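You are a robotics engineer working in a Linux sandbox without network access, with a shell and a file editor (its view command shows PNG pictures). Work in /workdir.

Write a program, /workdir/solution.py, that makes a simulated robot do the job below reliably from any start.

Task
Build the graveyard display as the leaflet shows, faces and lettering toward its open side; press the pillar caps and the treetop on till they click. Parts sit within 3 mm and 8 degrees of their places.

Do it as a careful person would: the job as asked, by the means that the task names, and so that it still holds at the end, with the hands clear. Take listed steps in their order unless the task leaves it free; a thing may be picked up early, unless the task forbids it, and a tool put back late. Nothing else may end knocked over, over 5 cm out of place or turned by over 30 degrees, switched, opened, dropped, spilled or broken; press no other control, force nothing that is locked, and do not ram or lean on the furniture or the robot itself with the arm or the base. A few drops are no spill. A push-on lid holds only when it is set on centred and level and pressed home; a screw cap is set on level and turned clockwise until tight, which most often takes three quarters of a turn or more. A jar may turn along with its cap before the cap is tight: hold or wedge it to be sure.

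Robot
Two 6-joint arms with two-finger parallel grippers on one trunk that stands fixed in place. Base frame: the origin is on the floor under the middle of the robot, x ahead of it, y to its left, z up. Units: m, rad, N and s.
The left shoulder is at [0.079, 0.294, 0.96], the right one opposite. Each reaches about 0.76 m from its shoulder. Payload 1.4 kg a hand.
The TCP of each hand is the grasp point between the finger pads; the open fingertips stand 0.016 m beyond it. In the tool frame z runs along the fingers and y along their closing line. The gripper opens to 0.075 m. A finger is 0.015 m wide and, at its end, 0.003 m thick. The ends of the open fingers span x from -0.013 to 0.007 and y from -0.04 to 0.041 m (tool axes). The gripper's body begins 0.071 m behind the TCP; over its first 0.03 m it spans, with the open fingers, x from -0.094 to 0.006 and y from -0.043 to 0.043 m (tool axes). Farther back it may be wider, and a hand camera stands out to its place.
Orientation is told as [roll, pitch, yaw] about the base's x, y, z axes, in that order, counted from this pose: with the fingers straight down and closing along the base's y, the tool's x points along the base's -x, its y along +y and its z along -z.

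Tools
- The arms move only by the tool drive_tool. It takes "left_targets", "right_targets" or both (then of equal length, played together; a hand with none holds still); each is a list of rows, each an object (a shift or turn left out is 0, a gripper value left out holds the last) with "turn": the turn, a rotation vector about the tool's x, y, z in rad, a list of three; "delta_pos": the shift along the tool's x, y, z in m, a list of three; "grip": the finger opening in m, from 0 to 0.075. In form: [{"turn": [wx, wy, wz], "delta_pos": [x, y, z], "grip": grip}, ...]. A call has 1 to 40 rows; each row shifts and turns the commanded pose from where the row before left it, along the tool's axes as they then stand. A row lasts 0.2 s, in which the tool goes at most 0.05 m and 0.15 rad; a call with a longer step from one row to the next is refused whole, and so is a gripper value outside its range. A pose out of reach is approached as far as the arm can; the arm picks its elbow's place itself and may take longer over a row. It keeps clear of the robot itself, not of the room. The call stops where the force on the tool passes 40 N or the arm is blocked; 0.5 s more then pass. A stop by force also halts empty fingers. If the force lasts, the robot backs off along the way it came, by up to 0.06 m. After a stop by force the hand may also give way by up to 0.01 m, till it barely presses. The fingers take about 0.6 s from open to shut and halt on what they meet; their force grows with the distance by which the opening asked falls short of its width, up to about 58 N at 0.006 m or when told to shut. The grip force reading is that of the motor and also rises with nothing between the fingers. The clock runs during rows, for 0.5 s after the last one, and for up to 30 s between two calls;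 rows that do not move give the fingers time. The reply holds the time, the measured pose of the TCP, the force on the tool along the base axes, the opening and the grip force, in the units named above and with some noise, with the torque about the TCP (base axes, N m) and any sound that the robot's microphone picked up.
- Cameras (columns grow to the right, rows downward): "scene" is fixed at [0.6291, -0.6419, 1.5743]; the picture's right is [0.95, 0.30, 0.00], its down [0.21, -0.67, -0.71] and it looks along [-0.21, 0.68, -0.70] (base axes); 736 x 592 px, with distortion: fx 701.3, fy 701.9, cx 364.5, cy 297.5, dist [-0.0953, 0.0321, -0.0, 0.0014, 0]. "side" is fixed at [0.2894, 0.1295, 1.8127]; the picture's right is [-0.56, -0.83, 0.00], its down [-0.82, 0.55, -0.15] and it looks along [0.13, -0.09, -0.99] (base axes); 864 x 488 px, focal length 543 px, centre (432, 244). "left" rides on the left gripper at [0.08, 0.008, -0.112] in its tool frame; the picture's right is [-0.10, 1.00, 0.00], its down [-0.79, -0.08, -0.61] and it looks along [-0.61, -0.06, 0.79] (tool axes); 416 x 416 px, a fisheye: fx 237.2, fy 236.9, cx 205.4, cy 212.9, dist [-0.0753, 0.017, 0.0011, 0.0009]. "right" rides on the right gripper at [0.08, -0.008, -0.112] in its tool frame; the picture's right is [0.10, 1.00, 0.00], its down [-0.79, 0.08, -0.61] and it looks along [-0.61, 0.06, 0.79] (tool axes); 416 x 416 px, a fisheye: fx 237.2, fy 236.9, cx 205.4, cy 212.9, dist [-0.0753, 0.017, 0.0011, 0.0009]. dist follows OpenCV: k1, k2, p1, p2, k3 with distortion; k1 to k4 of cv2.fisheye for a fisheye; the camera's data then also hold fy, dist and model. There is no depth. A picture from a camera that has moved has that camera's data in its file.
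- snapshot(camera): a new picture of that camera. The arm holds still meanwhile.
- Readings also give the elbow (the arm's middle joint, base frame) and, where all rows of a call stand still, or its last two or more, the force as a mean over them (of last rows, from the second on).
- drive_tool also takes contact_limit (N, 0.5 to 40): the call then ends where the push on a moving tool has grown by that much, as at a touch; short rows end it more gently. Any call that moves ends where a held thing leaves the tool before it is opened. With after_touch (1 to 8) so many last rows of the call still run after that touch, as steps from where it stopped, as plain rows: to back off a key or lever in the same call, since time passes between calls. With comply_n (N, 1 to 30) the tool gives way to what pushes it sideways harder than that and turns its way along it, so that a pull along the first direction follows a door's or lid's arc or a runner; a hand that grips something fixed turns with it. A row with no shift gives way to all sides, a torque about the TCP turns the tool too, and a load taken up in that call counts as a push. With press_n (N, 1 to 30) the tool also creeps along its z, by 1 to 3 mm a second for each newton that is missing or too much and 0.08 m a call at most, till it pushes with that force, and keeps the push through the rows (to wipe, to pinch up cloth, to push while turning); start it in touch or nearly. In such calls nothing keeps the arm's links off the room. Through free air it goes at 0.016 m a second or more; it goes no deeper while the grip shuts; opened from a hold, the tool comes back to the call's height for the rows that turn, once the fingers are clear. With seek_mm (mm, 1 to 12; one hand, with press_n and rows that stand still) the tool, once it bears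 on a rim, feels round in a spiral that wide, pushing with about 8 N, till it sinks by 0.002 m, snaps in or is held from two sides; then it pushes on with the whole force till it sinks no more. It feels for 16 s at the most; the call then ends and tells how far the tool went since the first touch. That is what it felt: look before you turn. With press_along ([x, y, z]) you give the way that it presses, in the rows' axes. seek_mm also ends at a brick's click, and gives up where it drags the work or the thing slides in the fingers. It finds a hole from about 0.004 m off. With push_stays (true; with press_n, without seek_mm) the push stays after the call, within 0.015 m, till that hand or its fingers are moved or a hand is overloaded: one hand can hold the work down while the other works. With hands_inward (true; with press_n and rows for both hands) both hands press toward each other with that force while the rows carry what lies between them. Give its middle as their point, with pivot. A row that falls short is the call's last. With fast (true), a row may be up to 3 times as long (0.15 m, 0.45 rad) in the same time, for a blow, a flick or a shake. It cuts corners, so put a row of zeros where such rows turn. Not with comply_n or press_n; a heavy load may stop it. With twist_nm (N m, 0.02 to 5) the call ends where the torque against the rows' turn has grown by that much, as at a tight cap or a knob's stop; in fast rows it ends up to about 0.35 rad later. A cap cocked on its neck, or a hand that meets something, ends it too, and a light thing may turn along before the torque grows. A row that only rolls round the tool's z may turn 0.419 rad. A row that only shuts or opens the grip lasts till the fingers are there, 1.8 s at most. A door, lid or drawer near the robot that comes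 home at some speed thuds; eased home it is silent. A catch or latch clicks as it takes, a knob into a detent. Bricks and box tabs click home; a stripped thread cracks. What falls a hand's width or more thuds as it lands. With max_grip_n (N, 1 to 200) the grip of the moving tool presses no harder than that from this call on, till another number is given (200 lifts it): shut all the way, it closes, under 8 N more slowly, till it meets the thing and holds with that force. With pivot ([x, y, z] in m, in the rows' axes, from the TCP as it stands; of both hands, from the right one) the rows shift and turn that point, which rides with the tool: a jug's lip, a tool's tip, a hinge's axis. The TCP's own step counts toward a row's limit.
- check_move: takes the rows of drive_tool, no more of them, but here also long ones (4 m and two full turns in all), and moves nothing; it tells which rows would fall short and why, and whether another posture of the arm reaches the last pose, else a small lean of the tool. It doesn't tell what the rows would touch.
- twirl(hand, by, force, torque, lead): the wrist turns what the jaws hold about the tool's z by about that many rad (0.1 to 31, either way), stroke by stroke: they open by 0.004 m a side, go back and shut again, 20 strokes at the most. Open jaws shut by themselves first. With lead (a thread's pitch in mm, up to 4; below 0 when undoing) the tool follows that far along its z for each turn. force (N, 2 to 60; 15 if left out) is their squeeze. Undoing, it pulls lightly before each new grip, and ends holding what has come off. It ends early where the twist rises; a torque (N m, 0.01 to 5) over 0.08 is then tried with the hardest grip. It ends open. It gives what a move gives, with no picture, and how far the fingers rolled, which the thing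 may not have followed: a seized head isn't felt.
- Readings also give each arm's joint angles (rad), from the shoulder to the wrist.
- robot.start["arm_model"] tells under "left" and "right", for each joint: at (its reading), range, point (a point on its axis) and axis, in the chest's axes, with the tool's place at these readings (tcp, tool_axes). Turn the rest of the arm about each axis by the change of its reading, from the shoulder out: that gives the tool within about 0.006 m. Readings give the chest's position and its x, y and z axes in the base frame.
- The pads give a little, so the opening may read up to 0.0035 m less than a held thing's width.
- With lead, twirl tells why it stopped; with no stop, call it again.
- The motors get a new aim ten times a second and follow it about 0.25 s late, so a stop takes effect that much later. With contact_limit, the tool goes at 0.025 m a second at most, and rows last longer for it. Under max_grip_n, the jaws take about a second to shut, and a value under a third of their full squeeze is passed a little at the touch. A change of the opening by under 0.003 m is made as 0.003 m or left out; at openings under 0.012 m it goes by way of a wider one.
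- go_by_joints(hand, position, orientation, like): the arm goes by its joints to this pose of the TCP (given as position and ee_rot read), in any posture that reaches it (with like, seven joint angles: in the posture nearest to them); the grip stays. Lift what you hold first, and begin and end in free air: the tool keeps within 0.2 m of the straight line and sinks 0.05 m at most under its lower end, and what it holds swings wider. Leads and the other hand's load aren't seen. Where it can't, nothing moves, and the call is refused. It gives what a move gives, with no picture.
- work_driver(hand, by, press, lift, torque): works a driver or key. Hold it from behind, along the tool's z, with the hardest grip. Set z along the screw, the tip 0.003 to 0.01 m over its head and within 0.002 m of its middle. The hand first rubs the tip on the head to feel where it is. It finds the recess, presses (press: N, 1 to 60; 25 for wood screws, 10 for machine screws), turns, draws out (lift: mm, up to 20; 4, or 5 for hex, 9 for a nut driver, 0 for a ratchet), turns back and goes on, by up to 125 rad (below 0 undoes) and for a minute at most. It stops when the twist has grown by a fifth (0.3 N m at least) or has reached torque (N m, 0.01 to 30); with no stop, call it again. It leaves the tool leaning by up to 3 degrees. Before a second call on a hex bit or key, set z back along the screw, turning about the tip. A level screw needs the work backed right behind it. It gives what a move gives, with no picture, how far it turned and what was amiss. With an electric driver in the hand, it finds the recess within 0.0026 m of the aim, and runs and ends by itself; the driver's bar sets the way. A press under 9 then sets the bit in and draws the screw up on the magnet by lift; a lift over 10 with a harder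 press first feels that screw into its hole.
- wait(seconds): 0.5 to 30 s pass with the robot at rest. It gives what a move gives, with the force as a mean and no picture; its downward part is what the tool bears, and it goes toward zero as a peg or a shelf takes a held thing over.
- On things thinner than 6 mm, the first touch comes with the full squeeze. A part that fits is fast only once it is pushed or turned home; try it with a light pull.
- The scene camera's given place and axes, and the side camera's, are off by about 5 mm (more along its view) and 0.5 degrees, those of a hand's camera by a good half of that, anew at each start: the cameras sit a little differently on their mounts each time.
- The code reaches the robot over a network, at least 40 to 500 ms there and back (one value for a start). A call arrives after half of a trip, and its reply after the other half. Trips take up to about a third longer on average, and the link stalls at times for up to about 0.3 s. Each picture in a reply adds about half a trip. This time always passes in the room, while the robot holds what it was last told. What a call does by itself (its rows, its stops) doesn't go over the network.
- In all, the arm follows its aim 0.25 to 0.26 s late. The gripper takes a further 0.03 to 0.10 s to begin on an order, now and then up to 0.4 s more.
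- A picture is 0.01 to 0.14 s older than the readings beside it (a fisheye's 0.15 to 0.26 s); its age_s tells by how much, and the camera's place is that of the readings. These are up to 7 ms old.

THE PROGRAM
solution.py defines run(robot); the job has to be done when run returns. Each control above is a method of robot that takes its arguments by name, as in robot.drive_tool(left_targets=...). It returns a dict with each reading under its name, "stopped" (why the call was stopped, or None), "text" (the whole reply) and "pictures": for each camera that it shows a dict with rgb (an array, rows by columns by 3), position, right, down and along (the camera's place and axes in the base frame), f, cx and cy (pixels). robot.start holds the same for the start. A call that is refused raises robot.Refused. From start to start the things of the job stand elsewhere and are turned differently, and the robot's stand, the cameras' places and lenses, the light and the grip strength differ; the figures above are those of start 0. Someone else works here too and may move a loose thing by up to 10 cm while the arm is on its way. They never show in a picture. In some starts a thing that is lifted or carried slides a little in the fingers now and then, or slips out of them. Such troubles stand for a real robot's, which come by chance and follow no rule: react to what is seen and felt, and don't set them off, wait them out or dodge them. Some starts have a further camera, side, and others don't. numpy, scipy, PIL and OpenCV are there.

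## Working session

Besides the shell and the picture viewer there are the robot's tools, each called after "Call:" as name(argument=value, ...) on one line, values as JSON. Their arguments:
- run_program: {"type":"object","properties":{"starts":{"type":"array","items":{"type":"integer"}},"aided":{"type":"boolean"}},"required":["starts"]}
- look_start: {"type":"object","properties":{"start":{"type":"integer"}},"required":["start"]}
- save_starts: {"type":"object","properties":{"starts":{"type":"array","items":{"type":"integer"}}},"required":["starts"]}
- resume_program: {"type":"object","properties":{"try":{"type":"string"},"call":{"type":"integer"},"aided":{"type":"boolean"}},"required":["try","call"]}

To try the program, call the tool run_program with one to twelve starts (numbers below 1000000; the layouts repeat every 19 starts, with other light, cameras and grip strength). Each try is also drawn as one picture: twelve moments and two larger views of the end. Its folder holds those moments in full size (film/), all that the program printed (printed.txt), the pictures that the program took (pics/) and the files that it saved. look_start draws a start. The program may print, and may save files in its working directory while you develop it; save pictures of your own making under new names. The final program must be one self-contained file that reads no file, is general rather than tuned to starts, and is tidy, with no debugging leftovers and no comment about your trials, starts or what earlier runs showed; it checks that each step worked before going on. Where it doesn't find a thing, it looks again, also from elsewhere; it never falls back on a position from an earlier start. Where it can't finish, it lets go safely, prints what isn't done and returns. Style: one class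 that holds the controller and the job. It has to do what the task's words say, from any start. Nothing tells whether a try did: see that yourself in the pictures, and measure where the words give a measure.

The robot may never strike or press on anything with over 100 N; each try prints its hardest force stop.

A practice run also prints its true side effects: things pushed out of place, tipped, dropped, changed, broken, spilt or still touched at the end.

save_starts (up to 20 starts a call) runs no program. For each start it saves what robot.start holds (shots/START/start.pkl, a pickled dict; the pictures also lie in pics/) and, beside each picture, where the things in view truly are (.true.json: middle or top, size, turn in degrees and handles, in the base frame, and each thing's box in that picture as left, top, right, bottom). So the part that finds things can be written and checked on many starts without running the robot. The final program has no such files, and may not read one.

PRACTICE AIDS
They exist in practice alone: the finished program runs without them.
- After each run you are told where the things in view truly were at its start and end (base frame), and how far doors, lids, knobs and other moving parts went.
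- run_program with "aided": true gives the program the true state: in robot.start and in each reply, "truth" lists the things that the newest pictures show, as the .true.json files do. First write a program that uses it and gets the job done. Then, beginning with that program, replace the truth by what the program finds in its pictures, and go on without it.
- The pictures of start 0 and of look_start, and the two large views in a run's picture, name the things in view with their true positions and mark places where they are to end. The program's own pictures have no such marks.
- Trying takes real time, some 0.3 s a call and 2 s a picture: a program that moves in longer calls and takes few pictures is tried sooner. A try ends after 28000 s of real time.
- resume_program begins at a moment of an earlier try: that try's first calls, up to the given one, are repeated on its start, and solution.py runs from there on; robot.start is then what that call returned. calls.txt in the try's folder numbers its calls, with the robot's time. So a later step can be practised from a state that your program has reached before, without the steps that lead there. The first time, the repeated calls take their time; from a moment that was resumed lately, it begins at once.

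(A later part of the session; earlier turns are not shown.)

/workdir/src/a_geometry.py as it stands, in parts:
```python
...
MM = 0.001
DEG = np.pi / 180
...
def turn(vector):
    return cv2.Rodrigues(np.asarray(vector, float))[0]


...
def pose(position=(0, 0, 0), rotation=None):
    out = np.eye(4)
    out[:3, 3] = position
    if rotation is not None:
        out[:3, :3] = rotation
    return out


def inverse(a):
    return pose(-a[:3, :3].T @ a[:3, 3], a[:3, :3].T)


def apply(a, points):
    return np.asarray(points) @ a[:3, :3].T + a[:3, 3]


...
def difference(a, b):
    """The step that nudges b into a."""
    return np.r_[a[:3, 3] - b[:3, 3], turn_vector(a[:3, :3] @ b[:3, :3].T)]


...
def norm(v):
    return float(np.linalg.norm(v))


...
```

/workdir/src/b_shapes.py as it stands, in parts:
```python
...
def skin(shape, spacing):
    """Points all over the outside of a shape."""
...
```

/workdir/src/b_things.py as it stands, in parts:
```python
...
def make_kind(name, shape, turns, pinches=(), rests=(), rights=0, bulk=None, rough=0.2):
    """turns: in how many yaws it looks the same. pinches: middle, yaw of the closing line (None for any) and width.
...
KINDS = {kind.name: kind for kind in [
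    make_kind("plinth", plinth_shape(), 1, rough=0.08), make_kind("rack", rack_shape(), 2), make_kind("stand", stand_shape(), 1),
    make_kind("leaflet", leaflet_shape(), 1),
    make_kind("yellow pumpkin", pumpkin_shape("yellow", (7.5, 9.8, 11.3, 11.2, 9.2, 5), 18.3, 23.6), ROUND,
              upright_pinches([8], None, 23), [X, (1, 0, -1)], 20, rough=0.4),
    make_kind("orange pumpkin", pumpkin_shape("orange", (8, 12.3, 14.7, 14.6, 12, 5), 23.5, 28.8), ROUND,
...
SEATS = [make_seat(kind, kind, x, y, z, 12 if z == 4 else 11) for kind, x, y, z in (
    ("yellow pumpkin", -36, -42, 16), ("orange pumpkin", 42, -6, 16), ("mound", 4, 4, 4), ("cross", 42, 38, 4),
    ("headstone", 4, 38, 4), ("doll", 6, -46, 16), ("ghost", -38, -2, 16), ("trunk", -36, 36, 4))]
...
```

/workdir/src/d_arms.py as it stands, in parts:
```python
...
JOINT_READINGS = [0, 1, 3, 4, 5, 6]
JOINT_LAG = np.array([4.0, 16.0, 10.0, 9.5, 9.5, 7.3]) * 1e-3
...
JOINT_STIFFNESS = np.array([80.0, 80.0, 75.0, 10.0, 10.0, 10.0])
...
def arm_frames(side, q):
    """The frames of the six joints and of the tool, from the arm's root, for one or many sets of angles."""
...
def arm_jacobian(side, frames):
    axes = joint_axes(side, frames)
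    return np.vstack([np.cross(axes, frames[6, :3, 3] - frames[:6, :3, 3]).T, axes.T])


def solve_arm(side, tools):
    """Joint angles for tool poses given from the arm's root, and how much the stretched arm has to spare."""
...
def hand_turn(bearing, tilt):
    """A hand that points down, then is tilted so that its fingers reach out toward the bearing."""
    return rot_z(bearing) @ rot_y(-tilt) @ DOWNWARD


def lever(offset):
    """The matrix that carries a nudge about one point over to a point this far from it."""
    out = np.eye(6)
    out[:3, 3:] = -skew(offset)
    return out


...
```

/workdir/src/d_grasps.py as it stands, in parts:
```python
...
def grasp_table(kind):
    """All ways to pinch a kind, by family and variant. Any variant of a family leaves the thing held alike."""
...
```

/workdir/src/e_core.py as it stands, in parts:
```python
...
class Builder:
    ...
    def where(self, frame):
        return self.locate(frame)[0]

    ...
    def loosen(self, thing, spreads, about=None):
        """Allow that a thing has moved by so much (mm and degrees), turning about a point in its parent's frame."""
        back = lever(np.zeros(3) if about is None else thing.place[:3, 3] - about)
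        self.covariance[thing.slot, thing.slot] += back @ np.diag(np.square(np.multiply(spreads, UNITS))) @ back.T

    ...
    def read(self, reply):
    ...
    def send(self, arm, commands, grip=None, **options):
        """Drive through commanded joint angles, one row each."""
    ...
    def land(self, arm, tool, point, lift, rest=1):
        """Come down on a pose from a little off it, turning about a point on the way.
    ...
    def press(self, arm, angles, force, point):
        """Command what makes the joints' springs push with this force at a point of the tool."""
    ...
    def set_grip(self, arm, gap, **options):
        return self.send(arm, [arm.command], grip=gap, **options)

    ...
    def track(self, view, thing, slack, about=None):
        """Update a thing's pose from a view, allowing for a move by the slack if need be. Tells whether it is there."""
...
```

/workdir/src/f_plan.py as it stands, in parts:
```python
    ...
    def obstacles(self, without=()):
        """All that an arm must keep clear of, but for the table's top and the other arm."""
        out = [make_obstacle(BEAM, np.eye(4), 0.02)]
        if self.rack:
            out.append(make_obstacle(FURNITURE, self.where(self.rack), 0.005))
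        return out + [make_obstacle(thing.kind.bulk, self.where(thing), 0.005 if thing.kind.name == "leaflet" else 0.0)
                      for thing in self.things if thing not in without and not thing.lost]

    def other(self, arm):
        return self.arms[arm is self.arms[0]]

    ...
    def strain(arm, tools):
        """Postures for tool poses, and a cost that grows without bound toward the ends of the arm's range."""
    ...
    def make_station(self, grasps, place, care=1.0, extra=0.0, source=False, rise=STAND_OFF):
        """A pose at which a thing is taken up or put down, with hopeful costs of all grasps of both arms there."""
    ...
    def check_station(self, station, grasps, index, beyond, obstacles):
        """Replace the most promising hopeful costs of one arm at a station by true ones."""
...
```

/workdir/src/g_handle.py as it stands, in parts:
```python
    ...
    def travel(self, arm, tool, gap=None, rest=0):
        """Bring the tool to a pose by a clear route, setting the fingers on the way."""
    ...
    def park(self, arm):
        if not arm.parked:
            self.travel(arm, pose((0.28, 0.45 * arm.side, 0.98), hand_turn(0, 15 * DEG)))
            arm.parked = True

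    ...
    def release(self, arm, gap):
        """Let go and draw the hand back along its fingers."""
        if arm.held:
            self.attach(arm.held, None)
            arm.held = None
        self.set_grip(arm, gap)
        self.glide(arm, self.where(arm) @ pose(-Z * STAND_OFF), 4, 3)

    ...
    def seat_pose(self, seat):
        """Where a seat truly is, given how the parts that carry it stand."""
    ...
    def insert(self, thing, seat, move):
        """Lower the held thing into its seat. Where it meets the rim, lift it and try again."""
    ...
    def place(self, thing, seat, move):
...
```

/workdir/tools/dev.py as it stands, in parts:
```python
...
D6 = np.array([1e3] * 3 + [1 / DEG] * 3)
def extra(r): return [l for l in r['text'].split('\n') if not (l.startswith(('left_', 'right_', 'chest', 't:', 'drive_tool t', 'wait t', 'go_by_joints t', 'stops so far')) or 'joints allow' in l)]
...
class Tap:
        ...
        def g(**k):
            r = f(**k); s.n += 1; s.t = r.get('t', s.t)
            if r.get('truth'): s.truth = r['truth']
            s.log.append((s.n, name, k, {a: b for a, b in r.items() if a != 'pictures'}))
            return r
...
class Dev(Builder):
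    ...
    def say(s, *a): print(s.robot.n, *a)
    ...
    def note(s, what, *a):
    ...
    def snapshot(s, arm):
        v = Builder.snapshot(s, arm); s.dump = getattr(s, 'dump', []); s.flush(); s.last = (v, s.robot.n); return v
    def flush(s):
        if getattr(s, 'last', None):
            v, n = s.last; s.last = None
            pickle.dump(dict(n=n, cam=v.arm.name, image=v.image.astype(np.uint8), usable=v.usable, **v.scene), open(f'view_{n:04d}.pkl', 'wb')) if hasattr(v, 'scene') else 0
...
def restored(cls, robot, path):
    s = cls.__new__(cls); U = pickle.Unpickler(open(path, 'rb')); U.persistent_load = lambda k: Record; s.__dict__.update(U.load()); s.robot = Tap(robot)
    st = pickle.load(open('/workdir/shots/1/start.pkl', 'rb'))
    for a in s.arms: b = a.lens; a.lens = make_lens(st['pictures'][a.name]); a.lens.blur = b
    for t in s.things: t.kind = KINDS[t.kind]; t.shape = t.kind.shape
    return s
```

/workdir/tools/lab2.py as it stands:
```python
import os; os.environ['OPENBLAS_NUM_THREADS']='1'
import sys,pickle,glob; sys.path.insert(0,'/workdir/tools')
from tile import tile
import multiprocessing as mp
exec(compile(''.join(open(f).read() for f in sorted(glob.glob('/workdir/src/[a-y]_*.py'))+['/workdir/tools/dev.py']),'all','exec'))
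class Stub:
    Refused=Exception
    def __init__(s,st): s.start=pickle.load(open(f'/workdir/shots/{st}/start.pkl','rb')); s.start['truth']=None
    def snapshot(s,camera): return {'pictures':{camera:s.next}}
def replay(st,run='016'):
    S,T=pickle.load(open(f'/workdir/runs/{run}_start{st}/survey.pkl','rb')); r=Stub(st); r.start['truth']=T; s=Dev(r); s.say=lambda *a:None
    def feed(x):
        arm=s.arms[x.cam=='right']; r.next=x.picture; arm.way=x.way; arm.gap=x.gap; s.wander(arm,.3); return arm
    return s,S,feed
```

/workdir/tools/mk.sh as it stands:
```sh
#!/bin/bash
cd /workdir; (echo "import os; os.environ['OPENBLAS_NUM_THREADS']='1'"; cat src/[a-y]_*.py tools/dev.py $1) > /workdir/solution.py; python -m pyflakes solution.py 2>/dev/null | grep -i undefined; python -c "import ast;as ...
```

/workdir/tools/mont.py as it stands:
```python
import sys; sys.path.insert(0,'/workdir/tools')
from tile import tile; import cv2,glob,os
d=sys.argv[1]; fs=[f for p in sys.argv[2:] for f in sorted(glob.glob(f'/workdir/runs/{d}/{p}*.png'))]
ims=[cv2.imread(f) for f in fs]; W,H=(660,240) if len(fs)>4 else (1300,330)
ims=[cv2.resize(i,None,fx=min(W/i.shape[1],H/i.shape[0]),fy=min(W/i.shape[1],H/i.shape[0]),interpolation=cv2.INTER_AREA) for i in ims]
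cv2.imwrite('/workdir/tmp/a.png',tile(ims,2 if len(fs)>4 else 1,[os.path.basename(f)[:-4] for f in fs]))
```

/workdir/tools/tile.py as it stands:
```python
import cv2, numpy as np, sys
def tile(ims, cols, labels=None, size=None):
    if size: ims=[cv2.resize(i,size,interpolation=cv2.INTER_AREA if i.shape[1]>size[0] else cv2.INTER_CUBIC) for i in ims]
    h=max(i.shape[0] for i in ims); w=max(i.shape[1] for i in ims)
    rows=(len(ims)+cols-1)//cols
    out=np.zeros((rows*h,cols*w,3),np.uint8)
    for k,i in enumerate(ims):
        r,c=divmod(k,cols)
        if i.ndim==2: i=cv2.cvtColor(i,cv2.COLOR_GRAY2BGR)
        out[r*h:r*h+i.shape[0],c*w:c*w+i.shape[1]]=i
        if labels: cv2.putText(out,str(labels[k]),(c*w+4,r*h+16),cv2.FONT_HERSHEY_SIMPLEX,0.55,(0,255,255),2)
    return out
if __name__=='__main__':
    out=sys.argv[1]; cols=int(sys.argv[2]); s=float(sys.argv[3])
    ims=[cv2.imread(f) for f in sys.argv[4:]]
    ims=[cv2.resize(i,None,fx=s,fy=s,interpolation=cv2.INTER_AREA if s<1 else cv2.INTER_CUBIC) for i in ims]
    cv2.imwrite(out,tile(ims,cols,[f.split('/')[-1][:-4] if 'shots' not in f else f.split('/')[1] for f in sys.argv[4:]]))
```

Call:
resume_program(try="023_start1", call=341, aided=true)

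```text
start 1: the program ran to its end; ended at 857 s after 105 calls; force stops 0; side effects: yard treetop is still touched; picture: runs/027_start1/film.png
truly, at the start (base frame, m): display plinth middle [0.456, 0.021, 0.753], turned -91.0 degrees; stone pillar middle [0.563, 0.245, 0.772], turned 86.0 degrees; stone pillar middle [0.279, 0.262, 0.772], turned -115.0 degrees; stone pillar middle [0.284, 0.193, 0.772], turned 37.0 degrees; stone pillar middle [0.339, 0.22, 0.772], turned 169.0 degrees; fence panel middle [0.535, 0.205, 0.766], turned -90.0 degrees; fence panel middle [0.497, 0.205, 0.766], turned -90.0 degrees; fence panel middle [0.459, 0.205, 0.766], turned -90.0 degrees; headstone middle [0.567, -0.131, 0.767], turned 146.0 degrees; stone cross middle [0.5, -0.191, 0.773], turned -90.0 degrees; tree trunk middle [0.5, -0.245, 0.78], turned -90.0 degrees; moss mound middle [0.275, -0.075, 0.753], turned -167.0 degrees; orange model pumpkin middle [0.354, -0.195, 0.755], turned -104.0 degrees; yellow model pumpkin middle [0.636, -0.271, 0.752], turned 127.0 degrees; model ghost middle [0.391, -0.1, 0.76], turned 51.0 degrees; tiny doll middle [0.3, -0.212, 0.762], turned 9.0 degrees
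truly, at the end (base frame, m): display plinth middle [0.455, 0.021, 0.753], turned -91.0 degrees; stone pillar middle [0.385, -0.046, 0.776], turned -1.0 degrees; stone pillar middle [0.524, 0.088, 0.776], turned -91.0 degrees; stone pillar middle [0.521, -0.048, 0.776], turned -91.0 degrees; stone pillar middle [0.388, 0.09, 0.776], turned 179.0 degrees; fence panel middle [0.453, -0.048, 0.778], turned -1.0 degrees; fence panel middle [0.457, 0.089, 0.778], turned -1.0 degrees; fence panel middle [0.523, 0.02, 0.778], turned -91.0 degrees; headstone middle [0.493, 0.016, 0.771], turned -91.0 degrees; stone cross middle [0.492, -0.022, 0.773], turned -91.0 degrees; tree trunk middle [0.492, 0.057, 0.78], turned -46.0 degrees; moss mound middle [0.458, 0.017, 0.757], turned 89.0 degrees; orange model pumpkin middle [0.448, -0.02, 0.771], turned -59.0 degrees; yellow model pumpkin middle [0.636, -0.271, 0.752], turned 127.0 degrees; model ghost middle [0.454, 0.058, 0.776], turned -91.0 degrees; tiny doll middle [0.405, 0.016, 0.778], turned -91.0 degrees
```

```bash
cd /workdir; d=$(ls runs | tail -1); echo $d; grep -v '^$' runs/$d/printed.txt | cut -c1-150 | head -70; python tools/mont.py $d '*treetop'
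```

```text
027_start1
341 PLAN t0 cpu3 treetop [ 0.4  -0.25] right cost 9.4 final False tilts 6 6 w17 z6 lean False
344   treetop q0.17 s1.2 err 
346   landed [-1.7  -1.05 -0.33 -0.12  0.31  0.17] [-0.5 -0.1 -0.3]
348   landed [-3.42 -0.68 -0.61 -0.16  0.69 -0.19] [-0.5  0.8  1.7]
350   landed [-0.54 -0.13  0.21 -0.18  0.33 -0.14] [-0.5 -1.2 -0.3]
351   grip 16.1 of 17.0, 53.7 N
353   treetop q0.30 s1.1 err  [ 4.93 -0.   10.78]
358   treetop q0.24 s0.4 err 
358 kept treetop
358 PLAN t709 cpu3 treetop [ 0.36 -0.12] right cost 6.9 final True tilts 21 70 w17 z6 lean False
360   treetop q0.16 s0.4 err 
362   landed [-1.87 -1.76  1.81 -0.11  0.19  0.07] [-0.5 -2.7  3.8]
364   landed [-1.25 -1.63  2.11 -0.18  0.15  0.11] [ 1.  -2.5  3.9]
366   landed [-0.41 -0.88  1.79 -0.    0.22  0.11] [-0.2 -1.5  3.8]
367   grip 16.1 of 17.0, 54.4 N
369   treetop q0.40 s2.5 err  [ 4.65 -0.   14.16]
372   hover [-0.53  0.34  8.36] aside [0. 0.] F 0.6
373   plinth q0.49 s1.5 err 
373   trunk q0.45 s1.7 err [ 0.2 -1.   0.5]
373   treetop q0.64 s1.4 err  [ 4.8   0.14 14.08]
375   hover [ 0.01 -0.03  1.  ] aside [0. 0.] F 1.2
376   try [-0.33  0.06 -5.77] aside [0. 0.] F 1.3 err 
377   press 6 [-0.93 -0.94  0.66] [0.58 0.27 5.03] [] 
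378   press 11 [-2.24 -2.58 -2.43] [0.88 0.65 9.33] [] 
379   press 16 [1.96 1.61 7.56] [ 0.51  0.67 14.74] ['stopped in row 5 (right hand): the arm was blocked; the commanded pose is now the measured one']
380   relieved [-0.56 -0.37  3.2 ] [-0.08 -0.13  0.08]
383   hover [-1.18 -1.99 -6.64] aside [0.25 0.75] F 0.4
386   hover [-1.88 -0.78 -6.96] aside [0.25 0.75] F 0.9
389   hover [-0.27 -0.66 -7.23] aside [0.25 0.75] F 1.3
390   try [-0.19 -0.19 -6.57] aside [0.25 0.75] F -0.71 err 
391   press 6 [-1.92 -0.83 -0.35] [1.1  1.32 6.4 ] [] 
392   press 11 [0.89 3.44 8.3 ] [ 1.54  1.8  10.93] ['stopped in row 5 (right hand): the arm was blocked; the commanded pose is now the measured one']
393   relieved [-1.87  1.53  3.54] [-0.28  0.13 -0.09]
396   hover [-1.53 -1.68 -7.46] aside [0.5 1. ] F 1.0
399   hover [-0.06 -0.75 -7.27] aside [0.5 1. ] F 0.9
402   hover [ 1.    0.6  -7.36] aside [0.5 1. ] F 0.8
403   try [ 1.36  0.09 -6.72] aside [0.5 1. ] F -0.33 err 
404   press 6 [ 0.33 -0.97 -0.72] [1.13 0.96 6.23] [] 
405   press 11 [2.1  3.28 6.66] [ 1.12  1.   11.29] ['stopped in row 5 (right hand): the arm was blocked; the commanded pose is now the measured one']
406   relieved [0.19 1.63 3.45] [-0.2   0.05 -0.04]
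409   hover [ 1.58  0.26 -7.68] aside [0.25 1.25] F 0.5
410   try [ 2.36 -0.49 -7.01] aside [0.25 1.25] F -0.33 err 
411   press 6 [ 1.2  -1.63 -0.67] [0.06 0.55 6.94] [] 
412   press 11 [3.   3.29 7.49] [ 0.95  1.29 11.72] ['stopped in row 5 (right hand): the arm was blocked; the commanded pose is now the measured one']
413   relieved [0.85 1.58 3.38] [-0.05  0.22  0.  ]
416   hover [0.64 1.25 0.23] aside [0.25 1.25] F 1.37
417   plinth q0.47 s2.2 err 
417   trunk q0.44 s4.2 err [ 2.8  1.9 -0.5]
417   treetop q0.59 s1.2 err  [ 4.78  0.14 14.33]
420   hover [2.91 0.68 0.58] aside [-0.25 -0.5 ] F 1.6
423   hover [1.34 1.27 0.68] aside [-0.25 -0.25] F 1.7
426   hover [1.75 0.03 0.51] aside [-0.25 -0.25] F 3.1
429   hover [ 1.47 -0.23  0.49] aside [-0.25 -0.25] F 1.6
430   try [ 3.76  0.93 -0.29] aside [-0.25 -0.25] F 3.3 err 
433   hover [0.47 0.43 0.17] aside [-0.25 -0.25] F 0.9
434   try [ 3.36  1.9  -0.36] aside [-0.25 -0.25] F 2.0 err 
437   hover [-0.04  0.44  0.37] aside [-0.5 -0.5] F 1.6
438   try [ 2.31  1.49 -0.41] aside [-0.5 -0.5] F 3.6 err 
441   hover [-0.06 -0.26  0.36] aside [-0.5  -0.75] F 2.3
442   try [ 2.36  1.07 -0.42] aside [-0.5  -0.75] F 3.5 err 
445   hover [-3.84 -3.81 -4.95] aside [-0.5 -1. ] F 1.1
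446 FAILED the treetop does not go in
446 kept stuck
```

```bash
cd /workdir; cat > tmp/t43.py <<'E'
exec(open('/workdir/tools/lab2.py').read())
for run,side,name,rng in (('024',1,'left',range(357,387)),('027',-1,'right',range(376,413))):
    log=pickle.load(open(f'runs/{run}_start1/log.pkl','rb')); prev=None; C=None
    for n,nm,k,r in log:
        q=np.array(r[name+'_joint angles'])[JOINT_READINGS]; M=arm_frames(side,q)[6]
        if n in rng and nm=='drive_tool':
            rows=k[name+'_targets']
            if C is None: C=M
            else:
                m=None
                if r['stopped']: m=int(r['text'].split('stopped in row ')[1].split()[0])
                for row in rows[:m]: C=C@pose(row['delta_pos'],turn(row['turn']))
            d=difference(C,prev if r['stopped'] else M); qc=solve_arm(side,C)[0]
            if norm(d[:3])>.015: print(n,len(rows),'STOP' if r['stopped'] else '    ',round(norm(d[:3])*1e3),'mm',round(norm(d[3:]),2),'rad',qc-q,r[name+'_ft_force'][2])
            if r['stopped'] or len(rows)==8+1: C=M
        prev=M
E
python tmp/t43.py
```

```text
Traceback (most recent call last):
  File "/workdir/tmp/t43.py", line 5, in <module>
    q=np.array(r[name+'_joint angles'])[JOINT_READINGS]; M=arm_frames(side,q)[6]
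               ~^^^^^^^^^^^^^^^^^^^^^^
KeyError: 'left_joint angles'
```

```bash
cd /workdir; sed -i "s/^    for n,nm,k,r in log:/    for n,nm,k,r in log:\n        if nm=='snapshot': continue/" tmp/t43.py; python tmp/t43.py
```

```text
358 5      15 mm 0.06 rad [-0.    0.02  0.    0.02 -0.04 -0.01] 5.6
359 5      44 mm 0.14 rad [-0.    0.06  0.02  0.04 -0.08 -0.01] 12.1
360 5      71 mm 0.21 rad [-0.    0.09  0.04  0.05 -0.12 -0.01] 17.2
361 5      98 mm 0.29 rad [-0.    0.12  0.06  0.05 -0.16 -0.01] 23.4
362 5      120 mm 0.35 rad [-0.    0.14  0.09  0.06 -0.2  -0.01] 27.0
363 5 STOP 143 mm 0.42 rad [-0.01  0.19  0.11  0.08 -0.27 -0.02] 2.7
365 2      16 mm 0.03 rad [-0.   -0.03 -0.    0.01  0.02  0.01] -1.1
366 3      23 mm 0.04 rad [ 0.   -0.05  0.02 -0.    0.01 -0.01] -1.4
369 5      30 mm 0.09 rad [-0.01  0.04  0.02  0.01 -0.06 -0.01] 9.0
370 5      57 mm 0.16 rad [-0.01  0.08  0.03  0.02 -0.1  -0.01] 15.9
371 5      84 mm 0.23 rad [-0.01  0.12  0.04  0.03 -0.13 -0.01] 20.3
372 5      110 mm 0.31 rad [-0.01  0.15  0.06  0.04 -0.17 -0.01] 24.7
373 5 STOP 138 mm 0.39 rad [-0.01  0.2   0.08  0.07 -0.24 -0.01] 1.8
375 2      17 mm 0.02 rad [-0.   -0.03 -0.02  0.02  0.   -0.  ] -1.1
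376 3      21 mm 0.03 rad [ 0.   -0.04 -0.01  0.02  0.   -0.01] -1.6
379 5      31 mm 0.09 rad [-0.01  0.03  0.03 -0.   -0.06 -0.01] 7.3
380 5      58 mm 0.16 rad [-0.01  0.07  0.04  0.02 -0.1  -0.01] 13.6
381 5      83 mm 0.24 rad [-0.01  0.12  0.04  0.04 -0.14 -0.01] 20.3
382 5      111 mm 0.31 rad [-0.01  0.15  0.06  0.05 -0.18 -0.01] 25.0
383 5 STOP 138 mm 0.39 rad [-0.01  0.19  0.09  0.07 -0.24 -0.01] 2.5
386 3      18 mm 0.03 rad [ 0.   -0.04  0.    0.    0.   -0.01] -1.6
377 5      48 mm 0.17 rad [-0.    0.02  0.04  0.11  0.03  0.  ] 4.3
378 5      90 mm 0.31 rad [-0.    0.05  0.05  0.19  0.05  0.  ] 8.3
379 5 STOP 135 mm 0.45 rad [-0.    0.08  0.08  0.33  0.09  0.  ] 0.0
381 2      21 mm 0.05 rad [-0.01 -0.03 -0.01 -0.02 -0.01 -0.  ] -1.2
382 3      22 mm 0.08 rad [ 0.   -0.03  0.02 -0.06 -0.01 -0.  ] -1.6
385 3      20 mm 0.07 rad [ 0.01 -0.04  0.02 -0.03  0.02 -0.02] -0.4
388 3      19 mm 0.06 rad [ 0.01 -0.04  0.02 -0.03  0.02 -0.02] -0.3
391 5      57 mm 0.19 rad [ 0.    0.02  0.04  0.13  0.05 -0.01] 6.3
392 5 STOP 103 mm 0.34 rad [ 0.    0.06  0.06  0.26  0.09 -0.01] -0.1
394 2      19 mm 0.05 rad [-0.   -0.02 -0.   -0.03 -0.01  0.01] -1.6
395 3      21 mm 0.08 rad [ 0.01 -0.02  0.01 -0.08 -0.01 -0.  ] -0.6
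398 3      18 mm 0.06 rad [ 0.01 -0.04  0.02 -0.02  0.   -0.02] -1.2
401 3      18 mm 0.06 rad [ 0.01 -0.04  0.02 -0.02  0.02 -0.02] -0.8
404 5      57 mm 0.19 rad [ 0.    0.02  0.05  0.12  0.05 -0.  ] 5.6
405 5 STOP 102 mm 0.33 rad [ 0.    0.05  0.07  0.24  0.09 -0.  ] -0.4
407 2      21 mm 0.06 rad [ 0.   -0.02 -0.01 -0.03 -0.01 -0.01] -0.9
408 3      19 mm 0.07 rad [ 0.01 -0.02  0.01 -0.06 -0.01 -0.  ] -1.3
411 5      57 mm 0.19 rad [ 0.    0.02  0.04  0.12  0.05 -0.  ] 6.7
412 5 STOP 103 mm 0.34 rad [ 0.    0.06  0.07  0.25  0.09 -0.  ] -0.1
```

```bash
cd /workdir; cat > tmp/e11.py <<'E'
def run(robot):
    s=Dev(robot); a=s.arms[1]; a.flaws[:]=0; q0=a.angles.copy(); T=s.where(a); point=apply(T,[.00465,0,.0142]); down=-T[2,:3]
    a.command=q0.copy()
    frames=a.root.place@arm_frames(a.side,q0); per=(lever(point-frames[6,:3,3])@arm_jacobian(a.side,frames))[:3].T@(-Z)/JOINT_STIFFNESS
    print('per N',per*100)
    for F in (5,9): r=s.press(a,q0,-Z*F,point); s.say(F,difference(s.where(a),T)*D6,a.force,extra(r))
    for F in (12,15,18,21,24):
        goal=q0+per*F; C=arm_frames(a.side,a.command)[6]
        r=s.send(a,list(np.linspace(a.command,goal,3)[1:])+[goal]*2,press_n=F,press_along=(-C[2,:3]).tolist())
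        s.say(F,difference(s.where(a),T)*D6,a.force,extra(r))
        if r['stopped'] or 'snap' in r['text']: break
    print('\n'*3000)
E
tools/mk.sh tmp/e11.py
```

```text
(no output)
```

Call:
resume_program(try="027_start1", call=376)

```text
start 1: the program crashed; ended at 742 s after 0 calls; force stops 0; side effects: yard treetop is still touched; picture: runs/028_start1/film.png
truly, at the start (base frame, m): display plinth middle [0.456, 0.021, 0.753], turned -91.0 degrees; stone pillar middle [0.563, 0.245, 0.772], turned 86.0 degrees; stone pillar middle [0.279, 0.262, 0.772], turned -115.0 degrees; stone pillar middle [0.284, 0.193, 0.772], turned 37.0 degrees; stone pillar middle [0.339, 0.22, 0.772], turned 169.0 degrees; fence panel middle [0.535, 0.205, 0.766], turned -90.0 degrees; fence panel middle [0.497, 0.205, 0.766], turned -90.0 degrees; fence panel middle [0.459, 0.205, 0.766], turned -90.0 degrees; headstone middle [0.567, -0.131, 0.767], turned 146.0 degrees; stone cross middle [0.5, -0.191, 0.773], turned -90.0 degrees; tree trunk middle [0.5, -0.245, 0.78], turned -90.0 degrees; moss mound middle [0.275, -0.075, 0.753], turned -167.0 degrees; orange model pumpkin middle [0.354, -0.195, 0.755], turned -104.0 degrees; yellow model pumpkin middle [0.636, -0.271, 0.752], turned 127.0 degrees; model ghost middle [0.391, -0.1, 0.76], turned 51.0 degrees; tiny doll middle [0.3, -0.212, 0.762], turned 9.0 degrees
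truly, at the end (base frame, m): display plinth middle [0.455, 0.021, 0.753], turned -91.0 degrees; stone pillar middle [0.385, -0.046, 0.776], turned -1.0 degrees; stone pillar middle [0.524, 0.088, 0.776], turned -91.0 degrees; stone pillar middle [0.521, -0.048, 0.776], turned -91.0 degrees; stone pillar middle [0.388, 0.09, 0.776], turned 179.0 degrees; fence panel middle [0.453, -0.047, 0.778], turned -1.0 degrees; fence panel middle [0.457, 0.09, 0.778], turned -1.0 degrees; fence panel middle [0.523, 0.021, 0.778], turned -91.0 degrees; headstone middle [0.493, 0.016, 0.771], turned -91.0 degrees; stone cross middle [0.492, -0.022, 0.773], turned -91.0 degrees; tree trunk middle [0.492, 0.057, 0.779], turned -46.0 degrees; moss mound middle [0.458, 0.017, 0.757], turned 89.0 degrees; orange model pumpkin middle [0.448, -0.019, 0.771], turned -59.0 degrees; yellow model pumpkin middle [0.636, -0.271, 0.752], turned 127.0 degrees; model ghost middle [0.454, 0.058, 0.776], turned -91.0 degrees; tiny doll middle [0.405, 0.016, 0.778], turned -91.0 degrees
Traceback (most recent call last):
  File "solution.py", line 1766, in run
    s=Dev(robot); a=s.arms[1]; a.flaws[:]=0; q0=a.angles.copy(); T=s.where(a); point=apply(T,[.00465,0,.0142]); down=-T[2,:3]
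  File "solution.py", line 1680, in __init__
    Builder.__init__(s, Tap(robot))
    ~~~~~~~~~~~~~~~~^^^^^^^^^^^^^^^
  File "solution.py", line 931, in __init__
    self.arms = [self.add_arm("left", 1), self.add_arm("right", -1)]
                 ~~~~~~~~~~~~^^^^^^^^^^^
  File "solution.py", line 951, in add_arm
    lens=make_lens(start["pictures"][name]), cast=np.ones(3), parked=False, pinch=None)
                   ~~~~~~~~~~~~~~~~~^^^^^^
KeyError: 'left'
```

```bash
cd /workdir; d=$(ls runs | tail -1); echo $d; grep -v '^$' runs/$d/printed.txt | cut -c1-300 | head -70
```

```text
028_start1
Traceback (most recent call last):
  File "solution.py", line 1766, in run
    s=Dev(robot); a=s.arms[1]; a.flaws[:]=0; q0=a.angles.copy(); T=s.where(a); point=apply(T,[.00465,0,.0142]); down=-T[2,:3]
  File "solution.py", line 1680, in __init__
    Builder.__init__(s, Tap(robot))
    ~~~~~~~~~~~~~~~~^^^^^^^^^^^^^^^
  File "solution.py", line 931, in __init__
    self.arms = [self.add_arm("left", 1), self.add_arm("right", -1)]
                 ~~~~~~~~~~~~^^^^^^^^^^^
  File "solution.py", line 951, in add_arm
    lens=make_lens(start["pictures"][name]), cast=np.ones(3), parked=False, pinch=None)
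                   ~~~~~~~~~~~~~~~~~^^^^^^
KeyError: 'left'
```

```bash
cd /workdir; sed -i "s#s=Dev(robot); a=s.arms\[1\]; a.flaws\[:\]=0;#s=restored(Dev,robot,'/workdir/runs/027_start1/state_stuck.pkl'); s.read(robot.start); a=s.arms[1];#" tmp/e11.py; tools/mk.sh tmp/e11.py
```

```text
(no output)
```

Call:
resume_program(try="027_start1", call=376)

```text
start 1: the program ran to its end; ended at 748 s after 3 calls; force stops 0; side effects: yard treetop is still touched; picture: runs/029_start1/film.png
truly, at the start (base frame, m): display plinth middle [0.456, 0.021, 0.753], turned -91.0 degrees; stone pillar middle [0.563, 0.245, 0.772], turned 86.0 degrees; stone pillar middle [0.279, 0.262, 0.772], turned -115.0 degrees; stone pillar middle [0.284, 0.193, 0.772], turned 37.0 degrees; stone pillar middle [0.339, 0.22, 0.772], turned 169.0 degrees; fence panel middle [0.535, 0.205, 0.766], turned -90.0 degrees; fence panel middle [0.497, 0.205, 0.766], turned -90.0 degrees; fence panel middle [0.459, 0.205, 0.766], turned -90.0 degrees; headstone middle [0.567, -0.131, 0.767], turned 146.0 degrees; stone cross middle [0.5, -0.191, 0.773], turned -90.0 degrees; tree trunk middle [0.5, -0.245, 0.78], turned -90.0 degrees; moss mound middle [0.275, -0.075, 0.753], turned -167.0 degrees; orange model pumpkin middle [0.354, -0.195, 0.755], turned -104.0 degrees; yellow model pumpkin middle [0.636, -0.271, 0.752], turned 127.0 degrees; model ghost middle [0.391, -0.1, 0.76], turned 51.0 degrees; tiny doll middle [0.3, -0.212, 0.762], turned 9.0 degrees
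truly, at the end (base frame, m): display plinth middle [0.455, 0.021, 0.753], turned -91.0 degrees; stone pillar middle [0.385, -0.046, 0.776], turned -1.0 degrees; stone pillar middle [0.524, 0.088, 0.776], turned -91.0 degrees; stone pillar middle [0.521, -0.048, 0.776], turned -91.0 degrees; stone pillar middle [0.388, 0.091, 0.776], turned 179.0 degrees; fence panel middle [0.453, -0.047, 0.778], turned -1.0 degrees; fence panel middle [0.457, 0.09, 0.778], turned -1.0 degrees; fence panel middle [0.523, 0.021, 0.778], turned -91.0 degrees; headstone middle [0.493, 0.016, 0.771], turned -91.0 degrees; stone cross middle [0.492, -0.022, 0.773], turned -91.0 degrees; tree trunk middle [0.492, 0.058, 0.78], turned -46.0 degrees; moss mound middle [0.458, 0.017, 0.757], turned 89.0 degrees; orange model pumpkin middle [0.448, -0.019, 0.771], turned -59.0 degrees; yellow model pumpkin middle [0.636, -0.271, 0.752], turned 127.0 degrees; model ghost middle [0.454, 0.059, 0.776], turned -91.0 degrees; tiny doll middle [0.405, 0.016, 0.778], turned -91.0 degrees
```

```bash
cd /workdir; d=$(ls runs | tail -1); echo $d; grep -v '^$' runs/$d/printed.txt | cut -c1-300 | head -70
```

```text
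029_start1
per N [ 0.    0.66  0.45  1.76  0.45 -0.02]
1 5 [-0.47 -0.17 -2.9  -0.29  0.16 -0.07] [-0.33 -0.54  4.58] []
2 9 [-0.84 -0.77 -4.9  -0.54  0.42 -0.25] [ 0.32 -0.69  9.07] []
3 12 [ 2.43  2.41  2.15  0.73 -1.29  0.32] [-0.82 -1.13 12.24] ['stopped in row 4 (right hand): the arm was blocked; the commanded pose is now the measured one']
```

```bash
cd /workdir
cat > tmp/t44.py <<'E'
exec(open('/workdir/tools/lab2.py').read())
P=skin(KINDS['treetop'].shape,.0008)
def contacts(T):
    p=apply(inverse(T),P)*1e3; x,y,z=p.T
    edge=np.interp(z,[-51,-4.3,9.3,15.5],[-59.5,-20.9,-10.9,-4.8]); m=(z<15.5)&(x<6.3)&(x>edge)
    i=np.flatnonzero(m)
    if len(i)==0: return None
    return P[i[y[i].argmax()]]*1e3,P[i[y[i].argmin()]]*1e3,y[i].max(),y[i].min()
out=[]
for yaw in range(0,360,10):
  for z in (30,34,38,42):
    for x in (-6,-3,0,3):
      sc=[];ws=[]
      for th,dx,dz,dy in ((-15,0,0,0),(-25,2,1,6),(-5,-2,1,-6),(-25,-2,-1.5,-6),(-5,2,-1.5,6)):
        T=pose((0,0,(z+dz)*MM),hand_turn((yaw+dy-90)*DEG,-th*DEG))@pose(-np.array([x+dx,0,10.5])*MM)
        c=contacts(T)
        if c is None: sc.append(99); ws.append((0,0)); continue
        a,b=c[:2]; d=(a-b); u=d[:2]/norm(d[:2]+1e-9); off=abs(a[0]*u[1]-a[1]*u[0]); skewn=np.arccos(min(1,abs(d@T[:3,1])/norm(d+1e-9)))/DEG
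        sc.append(off+skewn/6); ws.append((c[2],c[3]))
        if th==-15: first=(a.round(),b.round(),round(off,1),round(skewn))
      ws=np.array(ws); out.append((round(max(sc)+.5*np.ptp(ws,axis=0).sum(),1),yaw,z,x,ws[0].round(1),np.ptp(ws,axis=0).round(1),first))
out.sort(key=lambda o:o[0])
for o in out[:22]: print(*o)
E
python tmp/t44.py; python tools/mont.py 027_start1 '*treetop'
```

```text
2.8 90 38 -3 [ 12.6 -20.2] [0.1 0.2] (array([ 1., 13., 48.]), array([  1., -20.,  42.]), np.float64(0.6), 11)
2.8 90 42 -3 [ 12.6 -20.2] [0.1 0.2] (array([ 1., 13., 48.]), array([  1., -20.,  42.]), np.float64(0.6), 11)
2.8 90 42 0 [ 12.6 -20.2] [0.1 0.2] (array([ 1., 13., 48.]), array([  1., -20.,  42.]), np.float64(0.6), 11)
2.8 270 42 -6 [ 20.2 -12.6] [0.2 0.1] (array([  1., -20.,  42.]), array([ 1., 13., 48.]), np.float64(0.6), 11)
2.8 270 42 -3 [ 20.2 -12.6] [0.2 0.1] (array([  1., -20.,  42.]), array([ 1., 13., 48.]), np.float64(0.6), 11)
3.4 90 42 3 [ 12.6 -20.2] [0.1 0.7] (array([ 1., 13., 48.]), array([  1., -20.,  42.]), np.float64(0.6), 11)
4.2 210 42 0 [  9.2 -23.5] [0.2 0.3] (array([-8., -5., 48.]), array([21., 11., 42.]), np.float64(0.9), 11)
4.2 350 38 3 [ 13.1 -22.2] [0.2 0.5] (array([13.,  0., 38.]), array([-22.,   1.,  35.]), np.float64(0.7), 10)
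4.4 80 30 -3 [ 12.5 -19.8] [0.3 0.8] (array([ 1., 13., 48.]), array([  1., -20.,  42.]), np.float64(0.6), 14)
4.4 80 34 0 [ 12.5 -19.8] [0.3 0.8] (array([ 1., 13., 48.]), array([  1., -20.,  42.]), np.float64(0.6), 14)
4.4 80 38 -3 [ 12.5 -19.8] [0.3 0.9] (array([ 1., 13., 48.]), array([  1., -20.,  42.]), np.float64(0.6), 14)
4.4 80 38 0 [ 12.5 -19.8] [0.3 0.8] (array([ 1., 13., 48.]), array([  1., -20.,  42.]), np.float64(0.6), 14)
4.4 80 38 3 [ 12.5 -19.8] [0.3 0.8] (array([ 1., 13., 48.]), array([  1., -20.,  42.]), np.float64(0.6), 14)
4.4 80 42 0 [ 12.5 -19.8] [0.3 0.9] (array([ 1., 13., 48.]), array([  1., -20.,  42.]), np.float64(0.6), 14)
4.4 80 42 3 [ 12.5 -19.8] [0.3 0.8] (array([ 1., 13., 48.]), array([  1., -20.,  42.]), np.float64(0.6), 14)
4.4 260 30 3 [ 19.8 -12.5] [0.8 0.3] (array([  1., -20.,  42.]), array([ 1., 13., 48.]), np.float64(0.6), 14)
4.4 260 34 0 [ 19.8 -12.5] [0.8 0.3] (array([  1., -20.,  42.]), array([ 1., 13., 48.]), np.float64(0.6), 14)
4.4 260 38 0 [ 19.8 -12.5] [0.8 0.3] (array([  1., -20.,  42.]), array([ 1., 13., 48.]), np.float64(0.6), 14)
4.4 260 42 -3 [ 19.8 -12.5] [0.8 0.3] (array([  1., -20.,  42.]), array([ 1., 13., 48.]), np.float64(0.6), 14)
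4.4 260 42 0 [ 19.8 -12.5] [0.8 0.3] (array([  1., -20.,  42.]), array([ 1., 13., 48.]), np.float64(0.6), 14)
4.4 330 42 0 [ 11.9 -21. ] [0.6 0.5] (array([12., -4., 48.]), array([-17.,  12.,  47.]), np.float64(2.5), 2)
4.5 80 34 -3 [ 12.5 -19.8] [0.3 0.9] (array([ 1., 13., 48.]), array([  1., -20.,  42.]), np.float64(0.6), 14)
```

View /workdir/tmp/a.png

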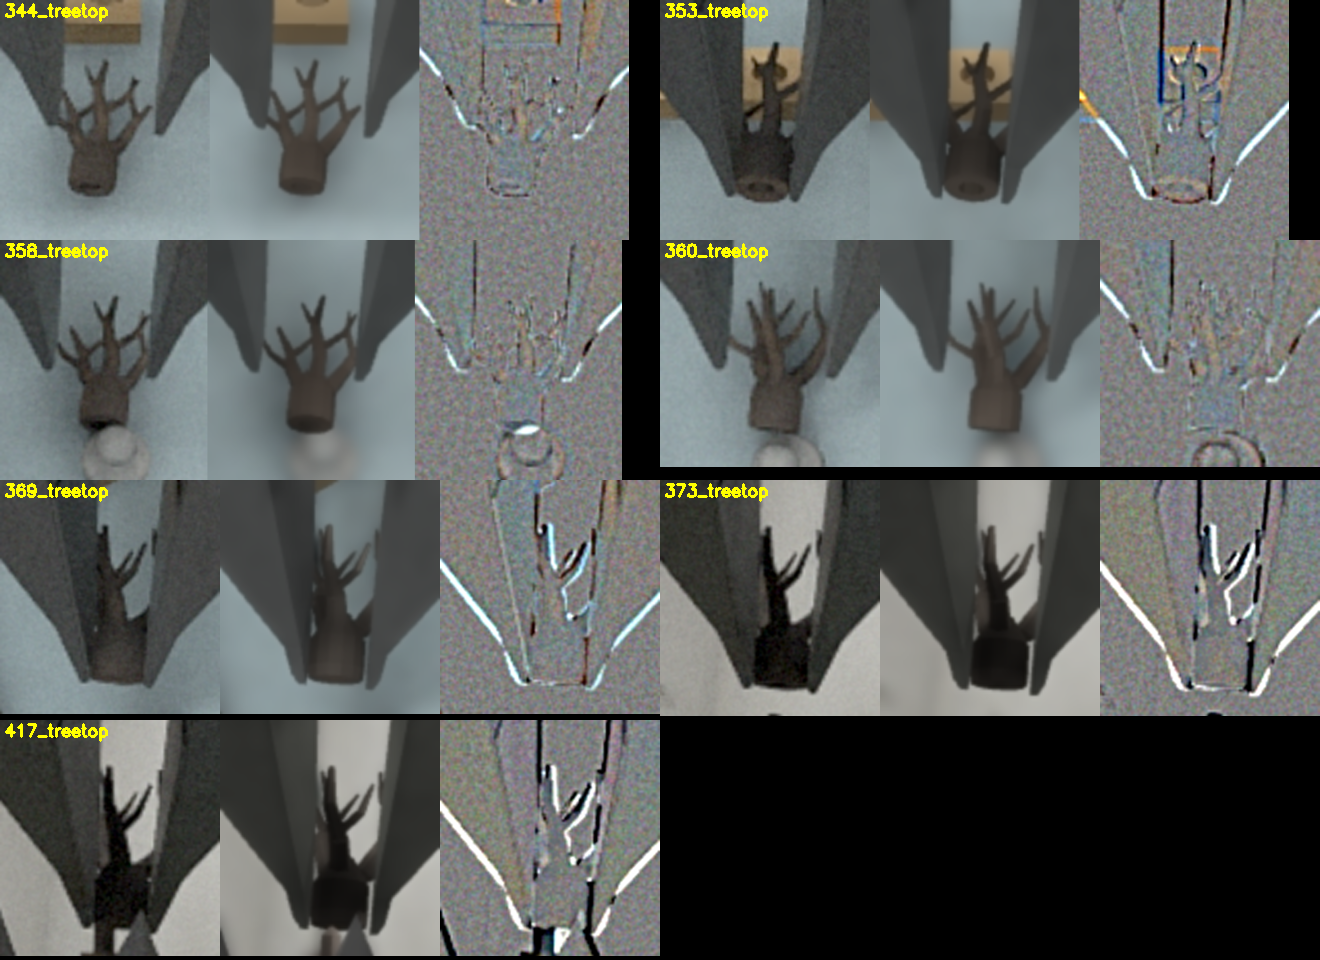

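```bash
cd /workdir; cat > tmp/e12.py <<'E'
def run(robot):
    s=restored(Dev,robot,'/workdir/runs/027_start1/state_stuck.pkl'); s.read(robot.start); s.robot.n=376; a=s.arms[1]; a.command=a.angles+a.way*JOINT_LAG; a.doubt=1
    t=a.held; s.release(a,.026); s.loosen(t,(1,1,1,3,3,5)); s.track(s.snapshot(a),t,(3,3,3,5,5,10)); seat=SEATS[-1]
    s.say('offset',difference(s.where(t),s.seat_pose(seat))*D6)
    K=make_kind('crown',t.shape,1,[((0,-3.8,40),90,33)]); g=grasp_table(K); ob=s.obstacles([t]); st=s.make_station(g,s.where(t),source=True)
    best=[]
    for i,arm in enumerate(s.arms):
        s.check_station(st,g,i,np.zeros(len(g.tools)),ob)
        for k in np.flatnonzero(np.isfinite(st.best[i])):
            tool=s.where(t)@g.tools[k,0]; q=s.strain(arm,tool[None])[0][0]; fr=arm.root.place@arm_frames(arm.side,q)
            cap=(.2*JOINT_STIFFNESS/np.abs(arm_jacobian(arm.side,fr)[2]+1e-9)).min(); best.append((st.best[i,k]+(25/cap)**4,cap,i,k))
    best.sort(); print(best[:5]); _,cap,i,k=best[0]; arm=s.arms[i]
    s.park(s.other(arm)); G=g.tools[k,0]
    s.travel(arm,s.where(t)@G@pose(-Z*.035),.048,3); v=s.snapshot(arm); s.track(v,s.plinth,(5,5,0,0,0,3)); s.loosen(t,(1,1,.5,2,2,5)); s.track(v,t,(3,3,3,5,5,10))
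    s.say('offset',difference(s.where(t),s.seat_pose(seat))*D6)
    tool=s.where(t)@G; s.land(arm,tool,tool[:3,3],Z*.012); s.note('landed',difference(s.where(arm),tool),arm)
    s.set_grip(arm,0); s.say('gap',arm.gap,arm.squeeze); s.snapshot(arm)
    q0=arm.angles; point=apply(s.where(t),(0,0,.044)); T=s.where(arm)
    for F in (5,9,13,17,21,25,29,33):
        r=s.press(arm,q0,-Z*F,point); s.say(F,difference(s.where(arm),T)*D6,arm.force,arm.gap,extra(r))
        if r['stopped'] or 'snap' in r['text']: break
    s.press(arm,arm.angles,np.zeros(3),point); s.say(difference(s.where(arm),T)*D6)
    s.release(arm,.048); s.loosen(t,(1,1,1,2,2,5)); s.track(s.snapshot(arm),t,(3,3,3,5,5,10)); s.say('offset',difference(s.where(t),s.seat_pose(seat))*D6); s.flush()
    print('\n'*3000)
E
tools/mk.sh tmp/e12.py
```

```text
(no output)
```

Call:
resume_program(try="027_start1", call=376, aided=true)

```text
start 1: the program ran to its end; ended at 777 s after 19 calls; force stops 0; side effects: none; picture: runs/030_start1/film.png
truly, at the start (base frame, m): display plinth middle [0.456, 0.021, 0.753], turned -91.0 degrees; stone pillar middle [0.563, 0.245, 0.772], turned 86.0 degrees; stone pillar middle [0.279, 0.262, 0.772], turned -115.0 degrees; stone pillar middle [0.284, 0.193, 0.772], turned 37.0 degrees; stone pillar middle [0.339, 0.22, 0.772], turned 169.0 degrees; fence panel middle [0.535, 0.205, 0.766], turned -90.0 degrees; fence panel middle [0.497, 0.205, 0.766], turned -90.0 degrees; fence panel middle [0.459, 0.205, 0.766], turned -90.0 degrees; headstone middle [0.567, -0.131, 0.767], turned 146.0 degrees; stone cross middle [0.5, -0.191, 0.773], turned -90.0 degrees; tree trunk middle [0.5, -0.245, 0.78], turned -90.0 degrees; moss mound middle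 [0.275, -0.075, 0.753], turned -167.0 degrees; orange model pumpkin middle [0.354, -0.195, 0.755], turned -104.0 degrees; yellow model pumpkin middle [0.636, -0.271, 0.752], turned 127.0 degrees; model ghost middle [0.391, -0.1, 0.76], turned 51.0 degrees; tiny doll middle [0.3, -0.212, 0.762], turned 9.0 degrees
truly, at the end (base frame, m): display plinth middle [0.455, 0.02, 0.753], turned -91.0 degrees; stone pillar middle [0.385, -0.047, 0.776], turned -1.0 degrees; stone pillar middle [0.524, 0.087, 0.776], turned -91.0 degrees; stone pillar middle [0.521, -0.049, 0.776], turned -91.0 degrees; stone pillar middle [0.388, 0.09, 0.776], turned 179.0 degrees; fence panel middle [0.452, -0.048, 0.778], turned -1.0 degrees; fence panel middle [0.456, 0.089, 0.778], turned -1.0 degrees; fence panel middle [0.522, 0.02, 0.778], turned -91.0 degrees; headstone middle [0.493, 0.016, 0.771], turned -91.0 degrees; stone cross middle [0.492, -0.023, 0.773], turned -91.0 degrees; tree trunk middle [0.495, 0.062, 0.783], turned -16.0 degrees; moss mound middle [0.458, 0.017, 0.757], turned 89.0 degrees; orange model pumpkin middle [0.448, -0.02, 0.771], turned -59.0 degrees; yellow model pumpkin middle [0.636, -0.271, 0.752], turned 127.0 degrees; model ghost middle [0.454, 0.058, 0.776], turned -91.0 degrees; tiny doll middle [0.405, 0.015, 0.778], turned -91.0 degrees
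```

```bash
cd /workdir; d=$(ls runs | tail -1); echo $d; grep -v '^$' runs/$d/printed.txt | cut -c1-300 | head -70; python tools/mont.py $d '*treetop'
```

```text
030_start1
379   treetop q0.37 s2.7 err 
379 offset [ 0.94  2.12  2.78  0.16 -1.35 57.12]
[(np.float64(1.141818019265361), np.float64(33.40899895405991), 0, np.int64(41)), (np.float64(1.145681874565661), np.float64(33.47013424105759), 0, np.int64(40)), (np.float64(1.554360955940852), np.float64(33.36978779249293), 0, np.int64(39)), (np.float64(1.8686011646282714), np.float64(33.350077223
382   plinth q0.25 s1.4 err 
382   treetop q0.29 s1.1 err 
382 offset [ 1.23  2.64  2.83  0.26 -3.59 56.59]
384   landed [-1.53  0.95 -0.44  0.52  0.13 -0.22] [-1.5  1.6 -0.4]
385 gap 0.003 54.2
387 5 [-0.    3.38 -0.87  0.76  0.18  0.18] [ 1.3  -0.03  4.79] 0.003 []
388 9 [-2.61  5.03 -3.02  1.13  0.64  0.08] [-0.09  0.39  8.2 ] 0.003 []
389 13 [-3.23  6.77 -4.43  1.54  0.75  0.23] [ 1.16 -0.67 13.04] 0.003 []
390 17 [-4.19  7.85 -5.06  1.92  0.75  0.11] [ 0.23  0.11 15.72] 0.003 []
391 21 [-5.41  8.82 -6.92  2.42  1.17  0.02] [ 0.33 -0.05 19.63] 0.003 ['heard: snap']
392 [-2.33  7.3  -3.89  2.32  0.24  0.06]
395   treetop q0.53 s8.6 err 
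395 offset [-7.52 15.94 -9.96 25.07  0.31 24.19]
```

```bash
cd /workdir; python - <<'E'
import cv2,glob,sys
sys.path.insert(0,'tools'); from tile import tile
fs=sorted(glob.glob('runs/030_start1/pics/*.png')); print(fs[-6:])
ims=[cv2.resize(cv2.imread(f)[::-1,::-1][130:330,110:310],None,fx=2.2,fy=2.2,interpolation=cv2.INTER_CUBIC) for f in fs if 'left' in f][-3:]
ims=[(255*(i/255.)**.65).astype('uint8') for i in ims]
cv2.imwrite('tmp/a.png',tile(ims,3))
E
```

```text
['runs/030_start1/pics/433_right.png', 'runs/030_start1/pics/436_left.png', 'runs/030_start1/pics/440_left.png', 'runs/030_start1/pics/449_left.png']
```

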